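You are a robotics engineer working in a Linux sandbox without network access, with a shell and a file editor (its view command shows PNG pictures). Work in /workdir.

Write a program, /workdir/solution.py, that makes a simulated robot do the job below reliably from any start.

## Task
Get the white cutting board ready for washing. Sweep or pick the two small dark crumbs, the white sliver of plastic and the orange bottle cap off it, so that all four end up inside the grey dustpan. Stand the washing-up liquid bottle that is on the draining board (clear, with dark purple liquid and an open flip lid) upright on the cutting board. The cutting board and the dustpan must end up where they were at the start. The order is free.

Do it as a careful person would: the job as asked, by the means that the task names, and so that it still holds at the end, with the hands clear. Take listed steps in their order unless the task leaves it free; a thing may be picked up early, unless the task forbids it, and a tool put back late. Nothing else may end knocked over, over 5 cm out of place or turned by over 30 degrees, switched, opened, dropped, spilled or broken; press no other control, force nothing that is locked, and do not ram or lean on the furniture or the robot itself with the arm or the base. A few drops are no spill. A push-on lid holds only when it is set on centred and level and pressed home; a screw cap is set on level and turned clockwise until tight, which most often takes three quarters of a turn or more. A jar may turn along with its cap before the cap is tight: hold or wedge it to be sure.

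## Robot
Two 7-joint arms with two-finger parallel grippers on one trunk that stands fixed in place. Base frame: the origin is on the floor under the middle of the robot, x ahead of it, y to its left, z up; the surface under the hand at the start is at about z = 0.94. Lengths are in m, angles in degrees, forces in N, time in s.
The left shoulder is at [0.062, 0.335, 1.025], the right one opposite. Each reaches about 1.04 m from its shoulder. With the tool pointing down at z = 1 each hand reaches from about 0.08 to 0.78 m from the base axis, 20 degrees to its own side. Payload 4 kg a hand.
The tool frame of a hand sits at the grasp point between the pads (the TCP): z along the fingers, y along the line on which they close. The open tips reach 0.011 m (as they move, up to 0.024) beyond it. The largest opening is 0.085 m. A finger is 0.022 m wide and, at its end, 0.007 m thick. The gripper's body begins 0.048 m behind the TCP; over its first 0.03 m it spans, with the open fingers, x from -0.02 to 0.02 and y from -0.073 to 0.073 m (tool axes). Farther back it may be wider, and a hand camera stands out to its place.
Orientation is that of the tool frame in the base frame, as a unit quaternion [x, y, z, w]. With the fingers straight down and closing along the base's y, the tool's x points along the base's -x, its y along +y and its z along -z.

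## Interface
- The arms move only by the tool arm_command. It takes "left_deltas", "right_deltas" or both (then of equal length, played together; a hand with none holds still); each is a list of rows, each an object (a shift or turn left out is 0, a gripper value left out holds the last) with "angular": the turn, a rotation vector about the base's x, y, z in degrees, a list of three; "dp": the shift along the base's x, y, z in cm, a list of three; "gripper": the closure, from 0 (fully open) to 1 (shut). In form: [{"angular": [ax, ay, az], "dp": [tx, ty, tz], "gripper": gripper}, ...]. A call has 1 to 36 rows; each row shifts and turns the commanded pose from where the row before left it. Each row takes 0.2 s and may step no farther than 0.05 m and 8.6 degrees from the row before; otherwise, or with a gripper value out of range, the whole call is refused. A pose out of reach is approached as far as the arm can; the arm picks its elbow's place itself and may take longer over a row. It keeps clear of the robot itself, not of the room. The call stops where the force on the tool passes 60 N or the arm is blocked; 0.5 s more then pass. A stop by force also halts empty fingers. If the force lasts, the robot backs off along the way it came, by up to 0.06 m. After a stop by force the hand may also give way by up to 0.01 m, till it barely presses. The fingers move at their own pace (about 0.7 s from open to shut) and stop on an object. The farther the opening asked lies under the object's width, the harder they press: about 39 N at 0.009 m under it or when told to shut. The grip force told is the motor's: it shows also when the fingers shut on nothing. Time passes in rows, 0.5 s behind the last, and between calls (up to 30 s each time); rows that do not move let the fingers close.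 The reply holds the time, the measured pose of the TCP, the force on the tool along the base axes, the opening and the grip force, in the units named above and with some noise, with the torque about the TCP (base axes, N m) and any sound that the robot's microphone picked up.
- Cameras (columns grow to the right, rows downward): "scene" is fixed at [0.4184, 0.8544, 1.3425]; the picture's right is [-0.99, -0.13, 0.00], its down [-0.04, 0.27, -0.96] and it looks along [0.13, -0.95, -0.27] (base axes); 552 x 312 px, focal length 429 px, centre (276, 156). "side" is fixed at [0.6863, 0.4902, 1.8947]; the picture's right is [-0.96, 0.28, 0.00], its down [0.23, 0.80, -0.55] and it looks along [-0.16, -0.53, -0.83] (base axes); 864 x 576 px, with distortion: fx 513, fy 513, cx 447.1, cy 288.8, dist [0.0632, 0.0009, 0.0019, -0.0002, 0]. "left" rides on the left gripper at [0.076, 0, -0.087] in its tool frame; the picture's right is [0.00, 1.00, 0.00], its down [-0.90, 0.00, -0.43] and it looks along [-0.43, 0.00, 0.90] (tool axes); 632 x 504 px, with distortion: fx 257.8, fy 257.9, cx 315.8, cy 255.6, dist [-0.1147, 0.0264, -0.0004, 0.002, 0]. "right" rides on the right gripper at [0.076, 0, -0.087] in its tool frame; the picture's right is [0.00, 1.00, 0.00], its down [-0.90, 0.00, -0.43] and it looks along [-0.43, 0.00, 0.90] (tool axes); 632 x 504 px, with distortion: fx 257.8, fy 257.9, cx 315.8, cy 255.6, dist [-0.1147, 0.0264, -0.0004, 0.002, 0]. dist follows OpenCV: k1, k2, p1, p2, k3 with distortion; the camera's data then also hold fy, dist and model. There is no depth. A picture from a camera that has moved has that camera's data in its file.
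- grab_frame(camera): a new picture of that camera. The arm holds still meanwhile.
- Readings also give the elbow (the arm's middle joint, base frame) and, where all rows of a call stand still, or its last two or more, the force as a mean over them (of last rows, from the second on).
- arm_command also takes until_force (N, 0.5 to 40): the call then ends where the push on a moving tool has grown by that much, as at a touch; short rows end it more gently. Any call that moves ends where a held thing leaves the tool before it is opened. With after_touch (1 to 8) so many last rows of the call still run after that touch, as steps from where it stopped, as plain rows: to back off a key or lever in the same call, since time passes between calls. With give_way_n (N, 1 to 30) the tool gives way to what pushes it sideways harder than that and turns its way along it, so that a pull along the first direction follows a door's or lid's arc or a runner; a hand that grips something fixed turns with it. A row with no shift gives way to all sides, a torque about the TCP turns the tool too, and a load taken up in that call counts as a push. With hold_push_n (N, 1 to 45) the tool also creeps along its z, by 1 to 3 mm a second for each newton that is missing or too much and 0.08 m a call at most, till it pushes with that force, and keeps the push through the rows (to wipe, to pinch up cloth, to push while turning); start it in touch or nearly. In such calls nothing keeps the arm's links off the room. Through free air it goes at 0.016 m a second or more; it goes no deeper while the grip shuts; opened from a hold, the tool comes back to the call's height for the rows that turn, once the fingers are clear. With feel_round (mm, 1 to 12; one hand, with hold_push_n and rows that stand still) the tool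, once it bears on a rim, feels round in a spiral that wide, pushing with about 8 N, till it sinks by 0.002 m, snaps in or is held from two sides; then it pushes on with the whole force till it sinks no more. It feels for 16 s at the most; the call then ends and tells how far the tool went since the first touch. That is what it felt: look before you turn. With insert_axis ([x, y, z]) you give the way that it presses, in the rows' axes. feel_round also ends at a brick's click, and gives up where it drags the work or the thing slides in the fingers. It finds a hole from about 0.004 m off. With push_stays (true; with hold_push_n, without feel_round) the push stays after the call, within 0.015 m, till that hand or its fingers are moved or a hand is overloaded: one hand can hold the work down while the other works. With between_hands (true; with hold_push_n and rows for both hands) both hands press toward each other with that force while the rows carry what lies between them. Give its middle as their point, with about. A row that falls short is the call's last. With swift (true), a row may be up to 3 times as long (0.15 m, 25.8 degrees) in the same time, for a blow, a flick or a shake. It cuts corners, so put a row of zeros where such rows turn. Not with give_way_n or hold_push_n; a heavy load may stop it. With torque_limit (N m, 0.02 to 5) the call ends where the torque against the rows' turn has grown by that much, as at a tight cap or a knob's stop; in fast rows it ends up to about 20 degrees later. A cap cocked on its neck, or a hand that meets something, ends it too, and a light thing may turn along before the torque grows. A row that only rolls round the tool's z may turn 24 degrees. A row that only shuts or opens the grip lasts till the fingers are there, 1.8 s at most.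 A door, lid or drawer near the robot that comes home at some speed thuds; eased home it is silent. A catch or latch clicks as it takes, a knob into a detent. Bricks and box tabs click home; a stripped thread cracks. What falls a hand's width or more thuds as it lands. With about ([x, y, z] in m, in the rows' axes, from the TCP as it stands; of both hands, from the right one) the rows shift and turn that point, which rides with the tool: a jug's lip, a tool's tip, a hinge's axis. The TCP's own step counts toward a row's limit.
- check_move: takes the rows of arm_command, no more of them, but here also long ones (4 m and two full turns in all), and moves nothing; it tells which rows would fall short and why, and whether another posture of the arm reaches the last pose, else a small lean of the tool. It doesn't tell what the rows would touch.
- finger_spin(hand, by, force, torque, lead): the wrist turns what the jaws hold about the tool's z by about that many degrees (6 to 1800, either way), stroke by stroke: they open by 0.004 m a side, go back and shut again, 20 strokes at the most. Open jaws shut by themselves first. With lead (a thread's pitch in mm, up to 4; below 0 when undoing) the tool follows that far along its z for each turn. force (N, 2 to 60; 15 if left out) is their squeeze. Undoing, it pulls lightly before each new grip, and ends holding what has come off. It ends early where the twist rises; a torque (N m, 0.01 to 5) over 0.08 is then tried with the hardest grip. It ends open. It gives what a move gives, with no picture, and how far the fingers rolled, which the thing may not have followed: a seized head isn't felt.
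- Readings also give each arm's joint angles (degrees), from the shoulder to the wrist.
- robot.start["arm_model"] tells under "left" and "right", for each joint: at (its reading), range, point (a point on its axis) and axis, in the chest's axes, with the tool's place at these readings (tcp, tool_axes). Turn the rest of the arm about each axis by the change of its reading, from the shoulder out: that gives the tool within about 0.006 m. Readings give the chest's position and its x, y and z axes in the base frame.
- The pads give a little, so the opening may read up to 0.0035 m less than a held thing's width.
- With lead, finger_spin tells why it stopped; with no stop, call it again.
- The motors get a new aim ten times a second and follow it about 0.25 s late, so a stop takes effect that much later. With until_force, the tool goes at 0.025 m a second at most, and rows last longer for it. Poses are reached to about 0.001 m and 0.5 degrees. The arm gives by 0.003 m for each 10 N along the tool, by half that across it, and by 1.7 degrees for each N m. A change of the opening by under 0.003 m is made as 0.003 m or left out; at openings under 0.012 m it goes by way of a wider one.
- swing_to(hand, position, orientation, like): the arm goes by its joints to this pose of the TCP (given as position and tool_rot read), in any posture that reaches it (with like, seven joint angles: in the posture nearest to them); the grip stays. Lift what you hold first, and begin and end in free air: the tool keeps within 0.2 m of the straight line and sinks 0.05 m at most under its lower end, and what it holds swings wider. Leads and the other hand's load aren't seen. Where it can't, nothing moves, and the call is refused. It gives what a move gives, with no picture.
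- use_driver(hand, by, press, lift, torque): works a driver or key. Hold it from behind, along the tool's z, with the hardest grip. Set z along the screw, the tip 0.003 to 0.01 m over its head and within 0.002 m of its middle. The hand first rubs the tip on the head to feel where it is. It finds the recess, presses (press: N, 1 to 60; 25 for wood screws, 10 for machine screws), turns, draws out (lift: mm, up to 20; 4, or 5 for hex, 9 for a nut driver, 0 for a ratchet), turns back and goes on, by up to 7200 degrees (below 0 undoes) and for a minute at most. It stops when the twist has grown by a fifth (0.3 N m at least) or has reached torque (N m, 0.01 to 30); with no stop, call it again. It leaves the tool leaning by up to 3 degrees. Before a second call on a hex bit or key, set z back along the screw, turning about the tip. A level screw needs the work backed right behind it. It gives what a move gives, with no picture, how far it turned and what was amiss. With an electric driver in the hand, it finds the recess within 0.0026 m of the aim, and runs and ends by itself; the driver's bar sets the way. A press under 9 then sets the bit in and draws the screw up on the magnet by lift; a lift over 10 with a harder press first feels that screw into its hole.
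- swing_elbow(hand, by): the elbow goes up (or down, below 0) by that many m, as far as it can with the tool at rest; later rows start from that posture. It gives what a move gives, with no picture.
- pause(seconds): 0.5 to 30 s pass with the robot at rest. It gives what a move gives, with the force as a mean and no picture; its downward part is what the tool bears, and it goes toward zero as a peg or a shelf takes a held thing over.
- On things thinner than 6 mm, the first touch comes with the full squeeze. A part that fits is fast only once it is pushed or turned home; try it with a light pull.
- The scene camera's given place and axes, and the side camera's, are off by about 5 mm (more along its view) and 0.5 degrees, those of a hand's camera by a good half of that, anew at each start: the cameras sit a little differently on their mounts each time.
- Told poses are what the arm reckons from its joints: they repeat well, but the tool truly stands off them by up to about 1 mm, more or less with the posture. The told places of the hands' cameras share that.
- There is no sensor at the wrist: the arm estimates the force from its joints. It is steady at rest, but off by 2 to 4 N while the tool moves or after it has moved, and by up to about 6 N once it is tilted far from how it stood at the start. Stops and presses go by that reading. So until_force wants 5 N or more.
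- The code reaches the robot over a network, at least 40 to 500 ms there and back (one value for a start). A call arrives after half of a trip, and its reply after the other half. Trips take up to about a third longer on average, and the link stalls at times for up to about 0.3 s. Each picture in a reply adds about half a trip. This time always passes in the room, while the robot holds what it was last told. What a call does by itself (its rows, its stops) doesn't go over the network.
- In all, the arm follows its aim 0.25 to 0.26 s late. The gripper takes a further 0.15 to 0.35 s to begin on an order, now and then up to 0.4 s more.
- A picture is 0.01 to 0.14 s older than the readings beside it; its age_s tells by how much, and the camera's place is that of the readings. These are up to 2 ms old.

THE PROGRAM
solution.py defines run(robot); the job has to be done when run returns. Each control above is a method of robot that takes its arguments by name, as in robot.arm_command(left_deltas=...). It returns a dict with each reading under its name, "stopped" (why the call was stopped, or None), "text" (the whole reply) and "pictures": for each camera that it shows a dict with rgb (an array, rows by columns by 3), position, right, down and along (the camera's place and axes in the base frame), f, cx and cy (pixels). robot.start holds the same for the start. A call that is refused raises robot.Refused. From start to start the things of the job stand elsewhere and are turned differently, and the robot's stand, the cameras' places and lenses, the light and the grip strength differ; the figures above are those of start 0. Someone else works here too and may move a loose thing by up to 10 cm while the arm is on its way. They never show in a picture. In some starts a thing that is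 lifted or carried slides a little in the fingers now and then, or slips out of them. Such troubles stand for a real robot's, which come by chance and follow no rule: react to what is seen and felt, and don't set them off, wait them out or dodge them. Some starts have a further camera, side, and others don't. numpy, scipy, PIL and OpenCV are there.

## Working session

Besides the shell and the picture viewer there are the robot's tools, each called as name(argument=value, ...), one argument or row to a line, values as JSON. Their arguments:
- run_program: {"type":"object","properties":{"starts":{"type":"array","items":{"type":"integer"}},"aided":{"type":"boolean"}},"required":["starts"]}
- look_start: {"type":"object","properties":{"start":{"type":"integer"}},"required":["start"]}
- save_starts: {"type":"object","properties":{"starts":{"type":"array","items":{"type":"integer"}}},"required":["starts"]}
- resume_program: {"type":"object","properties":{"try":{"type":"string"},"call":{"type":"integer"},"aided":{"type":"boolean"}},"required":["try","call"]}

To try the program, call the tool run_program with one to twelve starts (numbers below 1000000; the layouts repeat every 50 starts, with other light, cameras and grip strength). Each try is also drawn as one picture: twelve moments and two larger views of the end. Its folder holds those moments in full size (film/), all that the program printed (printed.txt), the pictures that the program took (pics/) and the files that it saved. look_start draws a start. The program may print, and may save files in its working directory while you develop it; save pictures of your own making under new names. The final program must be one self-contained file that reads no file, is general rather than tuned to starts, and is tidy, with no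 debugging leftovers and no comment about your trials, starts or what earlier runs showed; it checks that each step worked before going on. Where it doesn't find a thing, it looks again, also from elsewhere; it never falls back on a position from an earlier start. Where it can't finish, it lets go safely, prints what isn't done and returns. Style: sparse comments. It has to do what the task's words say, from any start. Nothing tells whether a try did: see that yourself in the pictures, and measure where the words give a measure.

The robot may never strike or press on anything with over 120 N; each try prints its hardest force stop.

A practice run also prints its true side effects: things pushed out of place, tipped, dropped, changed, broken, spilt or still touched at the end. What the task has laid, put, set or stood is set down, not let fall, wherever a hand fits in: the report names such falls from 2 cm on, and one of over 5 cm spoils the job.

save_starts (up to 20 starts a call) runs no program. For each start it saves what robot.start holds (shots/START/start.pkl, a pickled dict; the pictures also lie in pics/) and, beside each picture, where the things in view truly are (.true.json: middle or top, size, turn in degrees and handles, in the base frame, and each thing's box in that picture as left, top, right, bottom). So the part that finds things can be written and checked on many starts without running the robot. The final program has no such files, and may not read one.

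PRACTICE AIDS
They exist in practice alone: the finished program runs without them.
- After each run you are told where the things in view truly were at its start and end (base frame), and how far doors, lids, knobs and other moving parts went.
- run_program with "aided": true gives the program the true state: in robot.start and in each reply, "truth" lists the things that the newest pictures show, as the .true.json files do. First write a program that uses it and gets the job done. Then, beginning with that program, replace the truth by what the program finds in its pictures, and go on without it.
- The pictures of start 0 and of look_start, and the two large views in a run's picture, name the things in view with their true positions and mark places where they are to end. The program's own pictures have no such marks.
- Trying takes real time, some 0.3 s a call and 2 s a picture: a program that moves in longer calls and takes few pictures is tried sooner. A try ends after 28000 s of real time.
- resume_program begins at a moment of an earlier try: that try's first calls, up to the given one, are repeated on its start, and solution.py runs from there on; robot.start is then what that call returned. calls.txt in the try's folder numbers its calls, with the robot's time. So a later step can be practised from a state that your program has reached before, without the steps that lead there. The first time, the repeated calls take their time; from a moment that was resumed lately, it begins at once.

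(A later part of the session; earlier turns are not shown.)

```bash
cd /workdir && cat > dev/e2.py <<'E'
import glob,re,sys,collections as C
M=C.defaultdict(list); S=[]; O=[]
for f in sorted(glob.glob('runs/%s_*/exp.txt'%sys.argv[1])):
    for l in open(f):
        if l.startswith('profile'): print(l.strip()); continue
        p=l.split(); res=p[7]
        if res.startswith('SWEEP'): S.append(p[0][0]+res[5:]+re.sub(r'[ ()]','',l.split('uv')[1].strip()).rsplit(',',1)[0])
        elif res in('OK','FAIL','LOST'): M[(p[0],round(int(p[2])/10)*10)].append((int(p[4]),int(p[6]),res))
        else: O.append(l.strip()[:70])
for k in sorted(M):
    print(k,'; '.join('%d: %d/%d'%(t,sum(r=='OK' for a,b,r in M[k] if a==t),sum(1 for a,b,r in M[k] if a==t)) for t in(0,45,90,-45)),'| ok',sorted(b for a,b,r in M[k] if r=='OK')[::max(1,len(M[k])//12)],'fail',sorted(b for a,b,r in M[k] if r!='OK'))
print(len(S),' '.join(S)[:1700]); print(len(O),O[:8])
E
python dev/e2.py 016; grep -h "STOP" runs/016_start{117,217}/log.txt | grep -v "reach_down\|held thing" | sed 's/J \[.*\] STOP//' | cut -c1-170 | head
```

```text
profile [np.float64(0.2), np.float64(1.0), np.float64(3.3), np.float64(5.4), np.float64(7.2), np.float64(7.5), np.float64(4.4), np.float64(4.3)]
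profile [np.float64(0.1), np.float64(1.1), np.float64(2.7), np.float64(4.9), np.float64(7.0), np.float64(6.8), np.float64(3.9), np.float64(4.1)]
profile [np.float64(1.3), np.float64(1.8), np.float64(3.5), np.float64(5.7), np.float64(7.7), np.float64(7.9), np.float64(4.9), np.float64(4.7)]
profile [np.float64(0.5), np.float64(1.0), np.float64(3.1), np.float64(5.0), np.float64(7.1), np.float64(7.4), np.float64(4.5), np.float64(4.4)]
('big', 0) 0: 2/2; 45: 1/1; 90: 0/0; -45: 0/0 | ok [-27, -23, 9] fail []
('big', 10) 0: 0/9; 45: 0/14; 90: 1/19; -45: 0/5 | ok [74] fail [-73, -73, -72, -72, -71, -27, -25, -25, -25, -24, -24, -24, -24, -23, 23, 23, 23, 24, 24, 24, 24, 24, 24, 24, 24, 25, 25, 27, 57, 58, 59, 59, 60, 60, 60, 60, 60, 61, 61, 62, 62, 62, 63, 63, 66, 76]
('big', 130) 0: 0/20; 45: 0/16; 90: 0/12; -45: 0/13 | ok [] fail [-82, -81, -79, -79, -79, -78, -78, -78, -76, -75, -75, -70, -36, -36, -36, -35, -33, -33, -33, -31, -31, -30, -30, -29, -28, 9, 9, 9, 11, 11, 11, 11, 11, 11, 12, 12, 12, 12, 12, 12, 12, 14, 14, 15, 16, 53, 54, 54, 54, 54, 54, 54, 56, 56, 56, 56, 57, 57, 59, 60, 61]
('big', 150) 0: 0/0; 45: 0/0; 90: 0/0; -45: 0/1 | ok [] fail [-19]
('big', 160) 0: 0/0; 45: 2/2; 90: 0/0; -45: 2/4 | ok [-31, -30, 63, 69] fail [-30, -27]
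('small', 0) 0: 3/18; 45: 0/18; 90: 0/18; -45: 0/11 | ok [-6] fail [-85, -85, -85, -85, -84, -84, -82, -82, -79, -79, -76, -76, -76, -73, -55, -54, -49, -46, -46, -43, -43, -40, -40, -40, -40, -37, -37, -34, -34, -33, -31, -31, -31, -28, -25, -24, -13, -10, 8, 8, 11, 11, 11, 11, 11, 11, 11, 11, 11, 11, 11, 11, 14, 14, 17, 54, 75, 86, 89, 89, 89, 90]
('small', 30) 0: 0/0; 45: 1/1; 90: 0/0; -45: 1/1 | ok [19, 89] fail []
('small', 130) 0: 0/1; 45: 0/0; 90: 0/0; -45: 0/0 | ok [] fail [9]
('small', 170) 0: 1/16; 45: 0/9; 90: 1/11; -45: 0/14 | ok [10] fail [-79, -77, -75, -75, -75, -74, -72, -72, -72, -71, -33, -26, -25, -23, -22, -21, -21, -21, -21, -20, -18, -17, -15, -14, 15, 26, 28, 33, 33, 33, 33, 34, 35, 36, 39, 41, 43, 48, 48, 49, 52, 52, 52, 52, 53, 55, 59, 71]
4 s42[171,22][201,23] s42[162,2][217,-3] b51[157,25][194,36] b72[151,27][207,-19]
0 []
```

```bash
cd /workdir; ls; ls runs | tail -30; wc -l src/*; cat dev/build.sh; cat dev/exp2.py
```

```text
dev
pics
runs
shots
solution.py
src
start0
tab.py
012_start56
012_start58
013_start100
013_start101
013_start102
013_start103
013_start104
013_start106
013_start108
013_start109
013_start110
013_start112
013_start115
013_start116
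014_start113
014_start118
014_start119
014_start120
014_start121
014_start123
014_start124
014_start125
014_start127
014_start128
015_start58
015_start67
016_start117
016_start167
016_start217
016_start67
   53 src/a_head.py
   25 src/b2_calib.py
  149 src/b_view.py
  120 src/c_items.py
   92 src/d_bottle.py
  140 src/e_hand.py
   92 src/f_scene.py
  478 src/g_job.py
 1149 total
#!/bin/sh
cd /workdir
cat src/a_head.py src/b_view.py src/b2_calib.py src/c_items.py src/d_bottle.py src/e_hand.py src/f_scene.py src/g_job.py > dev/final.py
if [ "$1" = final ]; then cp dev/final.py solution.py; else cat dev/final.py dev/rec.py $1 > solution.py; fi
python -c "import ast;ast.parse(open('solution.py').read())"

def run(robot):
    global _LOG,TURNS
    _LOG=open('log.txt','w'); rng=np.random.default_rng(int(robot.start['left_position'][0]*1e5+robot.start['pictures']['left']['rgb'].sum())%10000)
    job=Job(robot); job.prepare(); job.look_at_board(); hand=job.right; sc=job.scene; job.find_pan(); job.look_into_pan(); out=open('exp.txt','w')
    P=sc.pan; az=np.mean(hand.azimuths(P.xy)); az+=wrap(P.yaw+90-az,180)
    job.hop(at(P.world([0.19,0]),COUNTER_Z+0.05),az,0.002)
    prof=[]
    for u in (0.19,0.172,0.16,0.148,0.136,0.124,0.112,0.1):
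        hand.travel([at(hand.tip,COUNTER_Z+0.016),at(P.world([u,0]),COUNTER_Z+0.016)],az,step=0.02); hand.touch_down(0.022); prof.append(round(1000*(hand.tip[2]-COUNTER_Z),1))
    print('profile',prof,file=out,flush=True); job.release_litter()
    homes=[P.world([0.06,0.2]),P.world([0.24,0.1]),P.world([0.15,0.03]),P.world([0.06,0.2]),P.world([0.05,0.135])]
    who=['big','small'][int(rng.integers(2))] if False else WHO[0]
    def truth(xy):
        for k in range(5):
            job.look_down(xy+(k>0)*rng.normal(0,0.06,2),0.22)
            T={_name(t):t for t in robot.grab_frame(camera='right').get('truth') or []}
            if who in T: return T[who]
    def stow(item,height):
        home=homes[int(rng.integers(len(homes)))]; way=route(hand.tip[:2],home,sc.litter_penalty)
        z=sc.relief(way[:,None]+patch(0.022)).max(1)+0.016; z=ndimage.maximum_filter1d(z,9)
        job.res='OK' if hand.travel([at(hand.tip,max(z[0],hand.tip[2])),*np.c_[way,z]],np.clip(hand.azimuth,*hand.azimuths(home)),step=0.02) else 'LOST'
        d=heading(rng.uniform(0,360))*0.6; hand.command([{'dp':[*d,0],'gripper':0.65},{'dp':[*d,0]},{'dp':[*d,0]}])
    job.stow=stow; _sw=job.sweep
    def sweep(s): job.res='SWEEP%d'%(len(s)*3); _sw(s)
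    job.sweep=sweep
    who=WHO[int(robot.start['pictures']['left']['rgb'].sum())%2]; t=truth(sc.board.xy)
    for it in range(60):
        if t is None: print('lost'); break
        xy=np.array(t['centre'][:2]); TURNS=(int(rng.choice([0,45,90,-45])) if it else 0,); job.res='FAIL'
        if sc.hole_distance(xy)<0: print('hole'); break
        item=Item('crumb',xy+rng.normal(0,0.001,2),t['yaw'],0.015,1); seen=None; ang=None
        try:
            seen=job.close_in(item)
            if seen: ang=round(wrap(job.plan_grip(seen).yaw+90-t['yaw'],180)); job.fetch(seen)
            else: job.res='NOTSEEN'
        except Trouble as e: job.res='TROUBLE '+str(e)
        job.tried.append(item); g=hand.squeeze; end=hand.tip[:2]; job.release_litter(); t2=truth(end)
        print(who,'tilt',t['tilt'],'turn',TURNS[0],'ang',ang,job.res,'w',seen and round(seen.width*1000),'uv',np.round(P.local(xy)*1000).astype(int).tolist(),t2 and (np.round(P.local(t2['centre'])*1000).astype(int).tolist(),t2['tilt']),file=out,flush=True)
        t=t2
WHO=['big','small']
```

```bash
cd /workdir; cat src/g_job*
```

```text
# ---------------------------------------------------------------- the job

LITTER = {'cap': 1, 'sliver': 1, 'crumb': 2}
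OPENINGS = {'cap': 0.066, 'sliver': 0.04, 'crumb': 0.033}
SQUEEZES = {'cap': 0.007, 'sliver': 0.008, 'crumb': 0.0055}  # crumbs break under the full squeeze
NARROWEST = 0.0055
PLAY = {'cap': 0.003, 'sliver': 0.016, 'crumb': 0.007}
TURNS = (0, 90, 45, -45, 0, 90, 60, -60, 20)  # of the fingers round a crumb, try by try
SPOTS = {'cap': (0.03, 0.05), 'sliver': (0.03, -0.05), 'crumb': (0.04, 0)}
LEFT_LOOKS = [((0.33, 0.28, 1.27), 5, 35), ((0.36, 0.18, 1.27), -12, 45), ((0.33, 0.33, 1.25), 10, 12)]
LEFT_READY = np.array([0.33, 0.33, 1.25]), pointing(10, 15)
LEFT_PARK = np.array([0.24, 0.56, 1.25]), pointing(65, 0)
RIGHT_READY = np.array([0.42, -0.3, 1.2]), pointing(-10, 10)
GRIP_HEIGHT, LIFT = 0.11, 0.026


def same(item, other):
    return item.kind == other.kind and distance(item.xy, other.xy) < (0.012 if item.kind == 'crumb' else 0.025)


def lacking(items):
    return [kind for kind, count in LITTER.items() if sum(item.kind == kind for item in items) < count]


class Job:
    def __init__(self, robot):
        self.robot = robot
        self.left, self.right = Hand(robot, 'left'), Hand(robot, 'right')
        self.scene = Scene()
        self.stowed, self.loose, self.tried = [], [], []
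        self.bottle_stands = False

    # ------------------------------------------------------------ looking

    def survey_left(self):
        """Finds the bottle and the sponge with the left hand's camera, at first also the board."""
        scene, hand = self.scene, self.left
        scene.bottle = None
        hand.go((at(hand.position, 1.26), hand.rotation), opening=FULL_OPENING)
        for position, azimuth, tilt in LEFT_LOOKS:
            hand.go((np.array(position), pointing(azimuth, tilt)))
            view = hand.look()
            if scene.board is None:
                board = find_outline(view, BOARD_MODEL, (0.52, 0.03), 0.22, np.arange(0, 360, 4))
                scene.board = board if board.score > 0.45 else None
            if scene.board:
                scene.sponge = find_sponge(view, scene.board.xy) or scene.sponge
                scene.bottle = scene.bottle or self.spot_bottle(view)
            if scene.bottle:
                return
        if scene.board is None:
            raise Trouble('the cutting board was not found')

    def spot_bottle(self, view, least=0.38):
        bottle = find_bottle(view, COUNTER_Z, lambda xy: self.scene.on_counter(xy, 0.07))
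        if bottle and self.scene.board_distance(bottle.xy) < 0.01:
            bottle = find_bottle(view, BOARD_Z, self.scene.on_counter)
        return bottle if bottle and bottle.score > least else None

    def hop(self, tip, azimuth, opening):
        """Takes the empty right hand there, above everything on the way."""
        hand, bottle = self.right, self.scene.bottle
        start, height = hand.tip, COUNTER_Z + 0.085
        if distance(start, tip) < 0.04 and abs(azimuth - hand.azimuth) < 30:
            height = 0
        elif bottle and min(distance(p, bottle.xy) for p in np.linspace(start, tip, 20)[1:-1]) < 0.13:
            height = COUNTER_Z + 0.24
        if start[2] < height - 0.01:
            hand.travel([at(start, height)], hand.azimuth)
        over = [at(tip, height)] if tip[2] < height else []
        hand.travel(over + [tip], azimuth, opening=opening)

    def look_down(self, xy, away, azimuth=None):
        """Looks at a place on the counter from that far, or from higher up where the bottle is near."""
        hand, bottle = self.right, self.scene.bottle
        low, high = hand.azimuths(xy)
        azimuth = np.clip(0 if azimuth is None else azimuth, low, high - 5)
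        if bottle and distance(xy + 0.04 * heading(azimuth), bottle.xy) < 0.15:
            away = max(away, 0.36)
        position, rotation = hand.downward(at(xy, COUNTER_Z), azimuth, (0.076 - 0.148 * away, 0, 0.989 * away - 0.087))
        self.hop(position + rotation.apply([0, 0, TIP]), azimuth, FULL_OPENING)
        return hand.look()

    def find_pan(self):
        board = self.scene.board
        for offset, azimuth in (((0.1, -0.38), -15), ((0.2, -0.3), -50), ((0, -0.38), -40)):
            view = self.look_down(board.xy + offset, 0.4, azimuth)
            pan = find_outline(view, PAN_MODEL, board.xy + (0.1, -0.38), 0.28, np.arange(0, 360, 4))
            if pan.score > 0.45:
                self.scene.pan = pan
                return
        raise Trouble('the dustpan was not found')

    def look_into_pan(self, azimuth=None):
        for _ in range(3):
            pan = self.scene.pan
            view = self.look_down(pan.world([0.06, 0]), 0.26, azimuth)
            pan = find_outline(view, PAN_MODEL, pan.xy, 0.03, pan.yaw + np.arange(-8, 9, 4))
            if pan.score > 0.45:
                self.scene.pan = pan
                return view
            self.find_pan()
        raise Trouble('the dustpan cannot be made out')

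    def look_at_board(self):
        for away in (0.26, 0.34):
            board = self.scene.board
            view = self.look_down(board.xy, away)
            board = find_outline(view, BOARD_MODEL, board.xy, 0.12, board.yaw + np.arange(-32, 33, 4))
            if board.score > 0.4:
                self.scene.board = board
                break
        return view

    def litter_in(self, view, centre, half, kinds=LITTER):
        """The litter that a picture shows round a place, the surest first."""
        scene, floor = self.scene, float(self.scene.floor(centre))
        found = [item._replace(xy=view.rescale(item.xy, floor, float(scene.floor(item.xy))))
                 for kind in kinds for item in FINDERS[kind](view, centre, half, floor)]
        if 'crumb' in kinds:
            found = [item for item in found if item.kind != 'crumb' or self.could_be_crumb(item)]
            found += [item for item in find_crumbs_on_lip(view, scene.pan) if distance(item.xy, centre) < half]
        found = [item for item in found if scene.on_counter(item.xy) and self.in_plain_sight(view, item)]
        return sorted(found, key=lambda item: -item.score)

    def could_be_crumb(self, item):
        scene = self.scene
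        least = 0.35 if scene.board_distance(item.xy) < 0.012 else 0.24
        return item.score > least and scene.hole_distance(item.xy) > 0.002 and not on_lip(scene.pan, item.xy)

    def in_plain_sight(self, view, item):
        heights = self.scene.floor(item.xy) + np.arange(0.7 * HEIGHTS[item.kind], 0.066, 0.002)
        sight = view.rescale(item.xy, heights[0], heights[:, None])
        return item.kind == 'cap' or np.all(self.scene.relief(sight) <= heights)

    def search_views(self, dropped_at):
        """Pictures with the place that each covers, from the likeliest place to the least."""
        scene = self.scene
        yield self.look_into_pan(), scene.pan.world([0.06, 0]), 0.16
        yield self.look_at_board(), scene.board.xy, 0.18
        if dropped_at is not None:
            for azimuth in (0, -100):
                yield self.look_down(dropped_at, 0.22, azimuth), dropped_at, 0.14
        for azimuth in (-100, -170):
            yield self.look_into_pan(azimuth), scene.pan.world([0.06, 0]), 0.16
        grid = [scene.board.xy + (x, y) for x in (-0.08, 0.08, 0.23) for y in (0.2, 0, -0.2, -0.4)]
        for xy in sorted(grid, key=lambda xy: distance(xy, scene.board.xy if dropped_at is None else dropped_at)):
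            with suppress(Trouble):
                yield self.look_down(xy, 0.28), xy, 0.16

    def next_litter(self, dropped_at):
        """Counts what is in the pan and gives a thing that is not, or None."""
        self.stowed, self.loose = [], []
        for number, (view, centre, half) in enumerate(self.search_views(dropped_at)):
            for item in self.litter_in(view, centre, half):
                if not any(same(item, other) for other in self.stowed + self.loose):
                    (self.stowed if self.scene.in_pan(item) else self.loose).append(item)
            wanted = [item for item in self.loose if self.tries(item) < len(TURNS) and (
                item.kind in lacking(self.stowed) or self.scene.board_distance(item.xy) < -0.01)]
            if number > 0 and not (wanted or lacking(self.stowed)):
                break
            if wanted and number > (2 if lacking(self.stowed + wanted) else 0):
                return min(wanted, key=lambda item: (list(LITTER).index(item.kind), self.tries(item), -item.score))
        return None

    def tries(self, item):
        return sum(same(item, other) for other in self.tried)

    def others(self, item):
        return [other for other in self.stowed + self.loose if not same(item, other)]

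    # ------------------------------------------------------------ litter

    def plan_grip(self, item):
        """Place and azimuth for the fingers, so that they come down beside the item and on nothing else."""
        scene, (low, high) = self.scene, self.right.azimuths(item.xy)
        floor, half, others = float(scene.floor(item.xy)), OPENINGS[item.kind] / 2, self.others(item)
        fingers = np.array([(x, side * y) for x in np.linspace(-0.013, 0.013, 7) for side in (-1, 1)
                            for y in np.linspace(item.width / 2, half + 0.01, 5)])
        body = np.array([(x, y) for x in (-0.1, -0.05, 0.04) for y in (-0.05, 0, 0.05)] + [(0, -0.08), (0, 0.08)])
        turn = TURNS[self.tries(item) % len(TURNS)] * (item.kind == 'crumb')
        options = []
        for azimuth in np.arange(low, high, 3):
            for aside in np.linspace(-1, 1, 5):
                grip = Place(item.xy + aside * PLAY[item.kind] * heading(azimuth), azimuth, 0)
                if scene.wall_distance(grip.world(body)).min() < 0 or (
                        scene.bottle and np.linalg.norm(grip.world(body) - scene.bottle.xy, axis=1).min() < 0.055):
                    continue
                cost = abs(azimuth - high + 45) / 200 + abs(aside) / 2
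                cost += 0 if item.yaw is None else abs(wrap(azimuth + 90 - item.yaw - turn, 180)) / 15
                cost += 80 * np.mean(scene.relief(grip.world(fingers), others) > floor + 0.004)
                options.append(grip._replace(score=cost))
        if not options:
            raise Trouble(f'there is no room for the hand at the {item.kind}')
        return min(options, key=lambda grip: grip.score)

    def close_in(self, item):
        """Hovers over the item and follows it until it is seen right below; gives it as seen there, or None."""
        for _ in range(4):
            grip = self.plan_grip(item)
            self.hop(at(grip.xy, COUNTER_Z + 0.06), grip.yaw, OPENINGS[item.kind])
            near = [other for other in self.litter_in(self.right.look(), item.xy, 0.05, [item.kind])
                    if distance(other.xy, item.xy) < 0.04 and not any(same(other, done) for done in self.stowed)]
            if not near:
                if self.tries(item) > 2:
                    return item
                break
            seen = min(near, key=lambda other: distance(other.xy, item.xy))
            self.loose = [other for other in self.loose if not same(item, other)]
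            if distance(seen.xy, item.xy) < 0.008:
                return seen
            item = seen
        self.tried += [item] * 2
        return None

    def reach_down(self, xy, z, azimuth, opening, beyond=0.008):
        """Feels for the surface at that height with the finger tips; tells how far above it they stopped."""
        hand = self.right
        if abs(azimuth - hand.azimuth) > 15 or abs(opening - hand.opening) > 0.005:
            self.hop(at(xy, hand.tip[2]), azimuth, opening)
        hand.travel([at(xy, z + 0.035), at(xy, z + 0.028)], azimuth, step=0.02)
        hand.touch_down(hand.tip[2] - z + beyond)
        return hand.tip[2] - z

    def pick(self, item):
        """Lifts the item; gives the height of the finger tips over its underside, or None."""
        hand, grip, floor = self.right, self.plan_grip(item), float(self.scene.floor(item.xy))
        beyond, highest = (-0.003, 0.012) if item.kind == 'cap' else (0.008, 0.004)
        height = self.reach_down(grip.xy, floor, grip.yaw, OPENINGS[item.kind], beyond)
        if height > highest:
            return None
        for asked in item.width - SQUEEZES[item.kind] - np.array([0, 0.003, 0.006]):
            hand.set_opening(max(asked, NARROWEST))
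            if hand.squeeze > 6 or asked < NARROWEST + 0.0015:
                break
        lifted = hand.travel([at(hand.tip, floor + 0.02)], hand.azimuth, step=0.015)
        return height if lifted and hand.squeeze > 3 else None

    def plan_sweep(self, item):
        """The shortest stroke of the shut fingers that takes a crumb out into the open, never uphill; or None."""
        scene, others = self.scene, self.others(item)
        ways = np.r_[scene.pan.yaw + np.arange(0, 360, 45), scene.board.yaw + np.arange(0, 360, 90)]
        for length, aside, way in product(np.arange(0.03, 0.26, 0.01), (0, 0.006, -0.006, 0.011, -0.011), ways):
            stroke = Place(item.xy, way, 0)
            goal = stroke.world([length, 0])
            if scene.on_counter(goal, -0.06) and not scene.cramped(goal, others):
                line = stroke.world([(u, aside) for u in np.arange(-0.02, length - 0.009, 0.003)])
                fingers = np.array(list(product((-0.008, 0, 0.008), np.linspace(-0.012, 0.012, 5)))) @ stroke.axes
                heights = scene.relief(line[:, None] + fingers, others).max(1)
                if heights[0] < COUNTER_Z + LIP_RISE + 0.001 and np.diff(heights).max() < 0.0003:
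                    return np.c_[line, heights]
        return None

    def sweep(self, stroke):
        hand, way = self.right, bearing(stroke[-1] - stroke[0])
        middle = np.mean(hand.azimuths(stroke.mean(0)))
        azimuth = middle + wrap(way + 90 - middle, 180)
        height = self.reach_down(stroke[0], stroke[0, 2], azimuth, 0.002)
        if height < 0.003:
            tips = stroke + [0, 0, height + 0.0015]
            hand.travel([*tips, tips[-1] + at(-0.012 * heading(way), 0.012)], azimuth, step=0.008)

    def fetch(self, item):
        """One try at getting the item into the pan; a crumb in a tight place is first swept out of it."""
        scene = self.scene
        if item.kind == 'crumb' and scene.board_distance(item.xy) > 0 and scene.cramped(item.xy, self.others(item)):
            stroke = self.plan_sweep(item) if self.tries(item) % 3 < 2 else None
            if stroke is not None:
                return self.sweep(stroke)
        height = self.pick(item)
        if height is not None:
            self.stow(item, height)

    def free_spot(self, kind):
        spots = np.array([(u, v) for u in np.arange(0.01, 0.071, 0.01) for v in np.arange(-0.05, 0.051, 0.01)])
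        cost = np.linalg.norm(spots - SPOTS[kind], axis=1)
        for other in self.stowed:
            room = 0.033 + 0.018 * ((kind != 'crumb') + (other.kind != 'crumb'))
            cost += 10 * np.maximum(room - np.linalg.norm(spots - self.scene.pan.local(other.xy), axis=1), 0)
        return self.scene.pan.world(spots[np.argmin(cost)])

    def stow(self, item, height):
        """Carries the held item low into the pan and sets it down."""
        hand, scene = self.right, self.scene
        footprint = patch(max(HALF_SIZES[item.kind]) + 0.014)
        for _ in range(3):
            spot = self.free_spot(item.kind)
            way = route(hand.tip[:2], spot, scene.litter_penalty)
            heights = scene.relief(way[:, None] + footprint, self.others(item)).max(1) + 0.016
            heights = ndimage.uniform_filter1d(ndimage.maximum_filter1d(heights, 9), 5)
            tips = [at(hand.tip, max(heights[0], hand.tip[2])), *np.c_[way, heights]]
            if not hand.travel(tips, np.clip(hand.azimuth, *hand.azimuths(spot)), step=0.02):
                return
            if self.pan_is_in_place():
                break
            self.relocate_pan_while_holding()
        else:
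            raise Trouble('the dustpan keeps moving')
        if not hand.travel([at(spot, PAN_Z + height + 0.014)], hand.azimuth, step=0.015):
            return
        if hand.touch_down(0.022):
            hand.shift([0, 0, 0.002])
        hand.set_opening(hand.opening + 0.014)

    def pan_is_in_place(self):
        view, pan = self.right.look(), self.scene.pan
        shown = np.mean([view.sees(at(pan.world(point[:2]), point[2])) for point in PAN_MODEL])
        found = match_outline(view, PAN_MODEL, pan.xy, 0.012, pan.yaw + np.arange(-4, 5, 2), 0.002)[0]
        return shown < 0.15 or found.score / shown > 0.25

    def relocate_pan_while_holding(self):
        hand, pan = self.right, self.scene.pan
        hand.travel([at(hand.tip, COUNTER_Z + 0.17)], hand.azimuth, step=0.025)
        found = find_outline(hand.look(), PAN_MODEL, pan.xy, 0.14, pan.yaw + np.arange(-60, 61, 4))
        if found.score > 0.35:
            self.scene.pan = found

    def release_litter(self):
        """Sets down whatever the right hand may still hold, and lifts the hand."""
        hand = self.right
        floor = float(self.scene.floor(hand.tip[:2]))
        if hand.squeeze > 3 and hand.tip[2] > floor + 0.012:
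            hand.touch_down(hand.tip[2] - floor)
        if hand.squeeze > 3 or hand.opening < 0.012:
            hand.set_opening(hand.opening + 0.014)
        if hand.tip[2] < COUNTER_Z + 0.08:
            hand.travel([at(hand.tip, COUNTER_Z + 0.085)], hand.azimuth, step=0.03)

    def clear_board(self):
        self.look_at_board()
        self.find_pan()
        dropped_at = None
        for _ in range(40):
            item = self.next_litter(dropped_at)
            if item is None:
                return
            with suppress(Trouble):
                if seen := self.close_in(item):
                    item = seen
                    self.fetch(item)
            self.tried.append(item)
            dropped_at = self.right.tip[:2]
            self.release_litter()

    # ------------------------------------------------------------ bottle

    def side_pose(self, hand, xy, standoff, z):
        """The tool nearly level and facing the place, turned so that the wrist stays clear of the shoulder."""
        span = distance(xy, hand.shoulder)
        cosines = [(span ** 2 + length ** 2 - 0.34 ** 2) / (2 * span * length) for length in (0.29, 0.41)]
        turn = max(15, np.degrees(np.arccos(np.clip(min(cosines), -1, 1))))
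        azimuth = bearing(xy - hand.shoulder[:2]) - hand.side * turn
        return at(xy - standoff * heading(azimuth), z), pointing(azimuth, 80, flipped=True)

    def turn_level(self, hand):
        side = hand.side
        hand.swing((0.54, 0.22 * side, 1.3), pointing(-10 * side, 70, True), [17, -15, 0, 110, 22, 17, -24])
        hand.swing((0.56, 0.18 * side, 1.3), pointing(-38 * side, 85, True), [-9, -4, 0, 116, 77, -49, -65])

    def come_before_bottle(self, hand):
        """Comes down in front of the bottle, after a look from above."""
        scene = self.scene
        for attempt in range(6):
            hand.go((at(hand.position, max(hand.position[2], 1.26)), hand.rotation), opening=FULL_OPENING)
            aside = (0, 0, 0.07, -0.07)[attempt % 4]
            hand.go(self.side_pose(hand, scene.bottle.xy + (0, aside), 0.17, 1.26))
            bottle = self.spot_bottle(hand.look(), 0.33)
            if bottle:
                settled = not aside and distance(bottle.xy, scene.bottle.xy) < 0.025
                scene.bottle = bottle
                if settled:
                    hand.go(self.side_pose(hand, bottle.xy, 0.13, float(scene.floor(bottle.xy)) + GRIP_HEIGHT))
                    return
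        raise Trouble('the bottle was lost from sight')

    def grip_bottle(self, hand):
        scene = self.scene
        for _ in range(5):
            bottle = self.spot_bottle(hand.look(), 0.5)
            if bottle is None or distance(bottle.xy, scene.bottle.xy) > 0.025:
                scene.bottle = bottle or scene.bottle
                self.come_before_bottle(hand)
                continue
            scene.bottle, z = bottle, float(scene.floor(bottle.xy)) + GRIP_HEIGHT
            hand.go(self.side_pose(hand, bottle.xy, 0.075, z))
            bottle = self.spot_bottle(hand.look(), 0.45)
            if bottle and distance(bottle.xy, scene.bottle.xy) < 0.008:
                position, rotation = self.side_pose(hand, scene.bottle.xy, 0, z)
                hand.go((position, rotation), step=0.015)
                across = np.linalg.norm(2 * BOTTLE_HALF * (bottle.axes @ rotation.apply([0, 1, 0])[:2]))
                hand.set_opening(across - 0.002)
                hand.set_opening(0)
                if hand.opening > 0.03:
                    return
            self.back_off(hand)
        raise Trouble('the bottle could not be gripped')

    def back_off(self, hand):
        hand.set_opening(FULL_OPENING)
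        along = hand.rotation.apply([0, 0, 1])
        ahead = heading(bearing(along))
        hand.shift(at(-ahead * max(0.12 - (self.scene.bottle.xy - hand.position[:2]) @ ahead, 0), 0))

    def carry_bottle(self, hand, goal):
        """Carries the bottle low, watching it for sliding; ends at the goal, or earlier where it needs a new grip."""
        scene, start = self.scene, hand.position
        first_dip = liquid_dip(view := hand.look(), start)
        if first_dip is None:
            return 0
        far_edge = (view.origin[2] - (start[2] - GRIP_HEIGHT) - LIQUID[1]) / first_dip
        way = route(start[:2], goal, scene.bottle_penalty)
        edge = scene.board_distance(way)
        index, slid, xy = -1, 0, start[:2]
        while True:
            held = hand.go(self.side_pose(hand, xy, 0, COUNTER_Z + LIFT + GRIP_HEIGHT + slid), step=0.012)
            dip = liquid_dip(hand.look(), hand.position)
            now = slid if dip is None else (dip - first_dip) * far_edge
            astride = abs(scene.board_distance(xy)) < 0.037
            if hand.opening < 0.015 or (not astride and (not held or dip is None or now > 0.018)):
                return max(now, slid)
            if now > slid + 0.004:
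                slid = now + 0.002
            elif index == len(way) - 1:
                return slid
            else:
                index = min(index + (2 if -0.02 < edge[max(index, 0)] < 0.075 else 7), len(way) - 1)
                xy = way[index]

    def set_bottle_down(self, hand, slid):
        rest = float(self.scene.floor(hand.position[:2])) + GRIP_HEIGHT
        for _ in range(2):
            if hand.position[2] > rest + slid + 0.006:
                hand.touch_down(hand.position[2] - rest + 0.006)
        self.scene.bottle = self.scene.bottle._replace(xy=hand.position[:2])
        self.back_off(hand)

    def stand_bottle(self):
        scene = self.scene
        self.hop(RIGHT_READY[0] - [0, 0, TIP], -10, FULL_OPENING)
        self.right.go(RIGHT_READY)
        self.survey_left()
        if scene.bottle is None:
            raise Trouble('the bottle was not found')
        hand = self.left if distance(scene.bottle.xy, self.left.shoulder) > 0.56 else self.right
        self.left.go(LEFT_READY if hand is self.left else LEFT_PARK)
        self.turn_level(hand)
        self.come_before_bottle(hand)
        try:
            for _ in range(10):
                self.grip_bottle(hand)
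                self.set_bottle_down(hand, self.carry_bottle(hand, scene.board.world([-0.02, 0])))
                bottle = self.spot_bottle(hand.look(), 0.55)
                if bottle and scene.board_distance(bottle.xy) < -0.05:
                    self.bottle_stands = True
                    return
        finally:
            if 0.015 < hand.opening < 0.075:
                self.set_bottle_down(hand, 0)
            hand.shift([0, 0, max(1.26 - hand.position[2], 0)], step=0.04)

    def prepare(self):
        self.survey_left()
        self.left.go(LEFT_PARK)


def run(robot):
    job = Job(robot)
    for step in (job.prepare, job.clear_board, job.stand_bottle):
        try:
            step()
        except (Trouble, robot.Refused) as trouble:
            print('Trouble:', trouble)
            if job.scene.board is None:
                break
    for kind in lacking(job.stowed):
        print(f'Not done: a {kind} is not seen in the dustpan.')
    if not job.bottle_stands:
        print('Not done: the bottle is not seen standing on the cutting board.')
```

```bash
cd /workdir; cat src/e_hand* src/f_scene*
```

```text
# ---------------------------------------------------------------- hands

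TIP = 0.024  # top-down moves steer this point, where the shut fingers end


class Trouble(Exception):
    pass


def pointing(azimuth, tilt, flipped=False):
    """The tool tilted from straight down toward the azimuth; flipped, its camera is on the upper side."""
    turns = Rotation.from_euler('ZY', [azimuth, 180 - tilt], degrees=True)
    return turns * Rotation.from_euler('z', 180 * flipped, degrees=True)


class Hand:
    def __init__(self, robot, name):
        self.robot, self.name = robot, name
        self.side = 1 if name == 'left' else -1
        self.shoulder = SHOULDERS[name]
        self.readings = robot.start
        self.offsets = []

    @property
    def position(self):
        return np.array(self.readings[self.name + '_position'])

    @property
    def rotation(self):
        return Rotation.from_quat(self.readings[self.name + '_tool_rot'])

    @property
    def opening(self):
        return self.readings[self.name + '_width']

    @property
    def squeeze(self):
        return self.readings[self.name + '_grip_force']

    @property
    def tip(self):
        return self.position + self.rotation.apply([0, 0, TIP])

    def look(self):
        view = View(self.robot.grab_frame(camera=self.name)['pictures'][self.name], self.opening)
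        if self.opening > FULL_OPENING - 0.001:
            offset = camera_offset(view, self.position, self.rotation)
            self.offsets += [] if offset is None else [offset]
        if self.offsets:
            view.origin += self.rotation.apply(np.median(self.offsets, axis=0))
        return view

    def command(self, rows, **options):
        for first in range(0, len(rows), 36):
            self.readings = self.robot.arm_command(**{self.name + '_deltas': rows[first:first + 36]}, **options)
            if self.readings['stopped']:
                return self.readings['stopped']
        return None

    def rows(self, poses, step):
        rows, position, rotation = [], self.position, self.rotation
        for next_position, next_rotation in poses:
            shift, turn = next_position - position, (next_rotation * rotation.inv()).as_rotvec(degrees=True)
            count = int(max(1, np.ceil(np.linalg.norm(shift) / step), np.ceil(np.linalg.norm(turn) / 8.3)))
            rows += [{'dp': (100 * shift / count).tolist(), 'angular': (turn / count).tolist()} for _ in range(count)]
            position, rotation = next_position, next_rotation
        return rows

    def go(self, *poses, step=0.04, opening=None):
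        """Moves through free air; False where a held thing was lost on the way."""
        rows = self.rows(poses, step)
        if opening is not None:
            rows[-1]['gripper'] = 1 - opening / FULL_OPENING
        stop = self.command(rows)
        if stop and 'held thing' in stop:
            return False
        if stop or np.linalg.norm(self.position - poses[-1][0]) > 0.015:
            raise Trouble(f'the {self.name} hand could not get where it should ({stop or "out of reach"})')
        return True

    def shift(self, by, step=0.02):
        return self.go((self.position + by, self.rotation), step=step)

    def touch_down(self, most):
        """Sinks until it meets something; tells whether it did."""
        rows = self.rows([(self.position - [0, 0, most], self.rotation)], 0.002)
        return self.command(rows, until_force=6) is not None

    def set_opening(self, opening):
        self.command([{'gripper': float(np.clip(1 - opening / FULL_OPENING, 0, 1))}])

    def swing(self, position, rotation, like):
        self.readings = self.robot.swing_to(hand=self.name, position=list(position),
                                            orientation=rotation.as_quat().tolist(), like=like)
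        if self.readings['stopped']:
            raise Trouble(f'the {self.name} arm was stopped ({self.readings["stopped"]})')

    def reaches(self, position, rotation):
        along = rotation.apply([0, 0, 1])
        wrist = position - 0.31 * along - self.shoulder
        span = np.linalg.norm(wrist)
        if span > 0.715:
            return False
        rise = np.arcsin(wrist[2] / span) - np.arccos(np.clip((span ** 2 - 0.0778) / (0.628 * span), -1, 1))
        return np.degrees(rise + np.arctan2(-along[2], np.hypot(*along[:2]))) < 110

    def downward(self, point, azimuth, aim=(0, 0, TIP)):
        """The pose that puts the tool's point `aim` there, leaning outward no more than the reach demands."""
        outward = heading(bearing(point - self.shoulder))
        for lean in np.radians(np.arange(0, 50, 0.5)):
            rotation = Rotation.from_rotvec(lean * np.array([outward[1], -outward[0], 0])) * pointing(azimuth, 0)
            position = point - rotation.apply(aim)
            if self.reaches(position, rotation):
                return position, rotation
        raise Trouble('a place is out of reach')

    def azimuths(self, xy):
        """The turns about the vertical that the right wrist has there."""
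        radial = bearing(xy[:2] - self.shoulder[:2])
        return radial - 200, radial - 10

    @property
    def azimuth(self):
        x, y, z, w = (self.rotation * pointing(0, 0).inv()).as_quat()
        middle = np.mean(self.azimuths(self.tip))
        return middle + wrap(2 * np.degrees(np.arctan2(z, w)) - middle)

    def travel(self, tips, azimuth, step=0.04, opening=None):
        """Takes the finger tips along a line of points, turning to the azimuth on the way."""
        tips = np.array([self.tip, *tips])
        lengths = np.r_[0, np.cumsum(np.linalg.norm(np.diff(tips, axis=0), axis=1) + 1e-6)]
        count = int(np.ceil(max(lengths[-1] / (0.9 * step), abs(azimuth - self.azimuth) / 7.5)))
        poses = []
        for share in np.linspace(0, 1, count + 1)[1:]:
            tip = np.array([np.interp(share * lengths[-1], lengths, tips[:, i]) for i in range(3)])
            turn = min(self.azimuth + share * (azimuth - self.azimuth), self.azimuths(tip)[1] + 3)
            poses.append(self.downward(tip, turn))
        return self.go(*poses, step=step, opening=opening)


# ---------------------------------------------------------------- what lies where

def box_distance(place, half, xy):
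    """Distance to a rectangle's rim, below 0 inside."""
    beyond = np.abs(place.local(xy)) - half
    return np.linalg.norm(np.maximum(beyond, 0), axis=-1) + np.minimum(beyond.max(-1), 0)


def patch(radius, step=0.005):
    points = np.moveaxis(np.mgrid[-radius:radius + 1e-9:step, -radius:radius + 1e-9:step], 0, -1).reshape(-1, 2)
    return points[np.linalg.norm(points, axis=1) <= radius + 1e-9]


def route(start, goal, penalty):
    """The cheapest way with at most one corner, as points 5 mm apart."""
    corners = (start + goal) / 2 + patch(distance(start, goal) / 2 + 0.06, 0.02)
    shares = np.linspace(0, 1, 60)[:, None, None]
    costs = sum(np.linalg.norm(corners - end, axis=1) * (1 + penalty(end + shares * (corners - end))).mean(0)
                for end in (start, goal))
    corner = corners[np.argmin(costs)]
    return np.vstack([np.linspace(a, b, int(distance(a, b) / 0.005) + 2)[1:]
                      for a, b in ((start, corner), (corner, goal))])


class Scene:
    def __init__(self):
        self.board = self.pan = self.bottle = self.sponge = None

    def from_board(self, xy):
        return np.moveaxis(np.asarray(xy) - self.board.xy, -1, 0)

    def on_counter(self, xy, margin=0):
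        x, y = self.from_board(xy)
        return max(-0.188 - x, x - 0.35, -0.575 - y, y - 0.33, x - y - 0.83) < margin

    def wall_distance(self, xy):
        x, y = self.from_board(xy)
        return np.minimum(0.39 - x, y + 0.6)

    def board_distance(self, xy):
        return box_distance(self.board, BOARD_HALF - 0.015, xy) - 0.015

    def hole_distance(self, xy):
        return box_distance(self.board._replace(xy=self.board.world([HOLE_U, 0])), HOLE_HALF, xy)

    def sponge_distance(self, xy):
        return box_distance(self.sponge, SPONGE_HALF, xy) if self.sponge else np.ones(np.shape(xy)[:-1])

    def pan_distance(self, xy, front=PAN_MOUTH):
        tray = self.pan._replace(xy=self.pan.world([(PAN_BACK + front) / 2, 0]))
        return box_distance(tray, [(front - PAN_BACK) / 2, PAN_SIDE], xy)

    def in_pan(self, item):
        return self.pan_distance(item.xy, PAN_LIP - (0 if item.kind == 'crumb' else 0.02)) < 0

    def floor(self, xy):
        """The height that a loose thing there rests on."""
        u = self.pan.local(xy)[..., 0]
        tray = np.where(u < PAN_LIP, PAN_Z, COUNTER_Z + np.interp(u, [PAN_LIP, PAN_MOUTH], [LIP_RISE, 0]))
        return np.select([self.board_distance(xy) < 0, self.pan_distance(xy) < 0], [BOARD_Z, tray], COUNTER_Z)

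    def relief(self, xy, litter=()):
        """The height that a finger meets there."""
        u, v = np.moveaxis(self.pan.local(xy), -1, 0)
        handle = (u > PAN_HANDLE - 0.005) & (u < PAN_BACK) & (np.abs(v) < 0.016)
        wall = (self.pan_distance(xy) < 0.003) & ((np.abs(v) > PAN_SIDE - 0.006) | (u < PAN_BACK + 0.016))
        wall_z = COUNTER_Z + np.interp(u, [0.015, PAN_MOUTH], [PAN_WALL, 0.003])
        z = np.select([handle, wall, self.sponge_distance(xy) < 0],
                      [COUNTER_Z + 0.064, wall_z, COUNTER_Z + 0.032], self.floor(xy))
        for item in litter:
            covered = box_distance(Place(item.xy, item.yaw or 0, 0), HALF_SIZES[item.kind], xy) < 0.001
            z = np.maximum(z, covered * (self.floor(item.xy) + HEIGHTS[item.kind]))
        return z

    def cramped(self, xy, litter):
        """Whether anything would keep the open fingers off the counter round that place."""
        return self.relief(xy + patch(0.026, 0.004), litter).max() > COUNTER_Z + 0.0005

    def litter_penalty(self, xy):
        """Keeps litter low, and away from places where it would be hard to pick up again."""
        u, v = np.moveaxis(self.pan.local(xy), -1, 0)
        handle = (u > PAN_HANDLE - 0.03) & (u < PAN_BACK + 0.02) & (np.abs(v) < 0.045)
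        wall = (self.pan_distance(xy) < 0.03) & ((np.abs(v) > PAN_SIDE - 0.03) | (u < PAN_BACK + 0.04))
        return (60 * (self.hole_distance(xy) < 0.025) + 20 * handle + 20 * (self.sponge_distance(xy) < 0.04)
                + wall * np.interp(u, [0.015, PAN_MOUTH], [6, 1]) + 3 * (np.abs(self.board_distance(xy)) < 0.015)
                + 60 * (self.from_board(xy)[0] < -0.11) + 200 * (self.wall_distance(xy) < 0.1))

    def bottle_penalty(self, xy):
        return (200 * np.clip(1 - self.sponge_distance(xy) / 0.07, 0, 1) + 3 * (np.abs(self.board_distance(xy)) < 0.04)
                + 100 * (self.pan_distance(xy) < 0.08) + 100 * (self.from_board(xy)[0] < -0.13))
```

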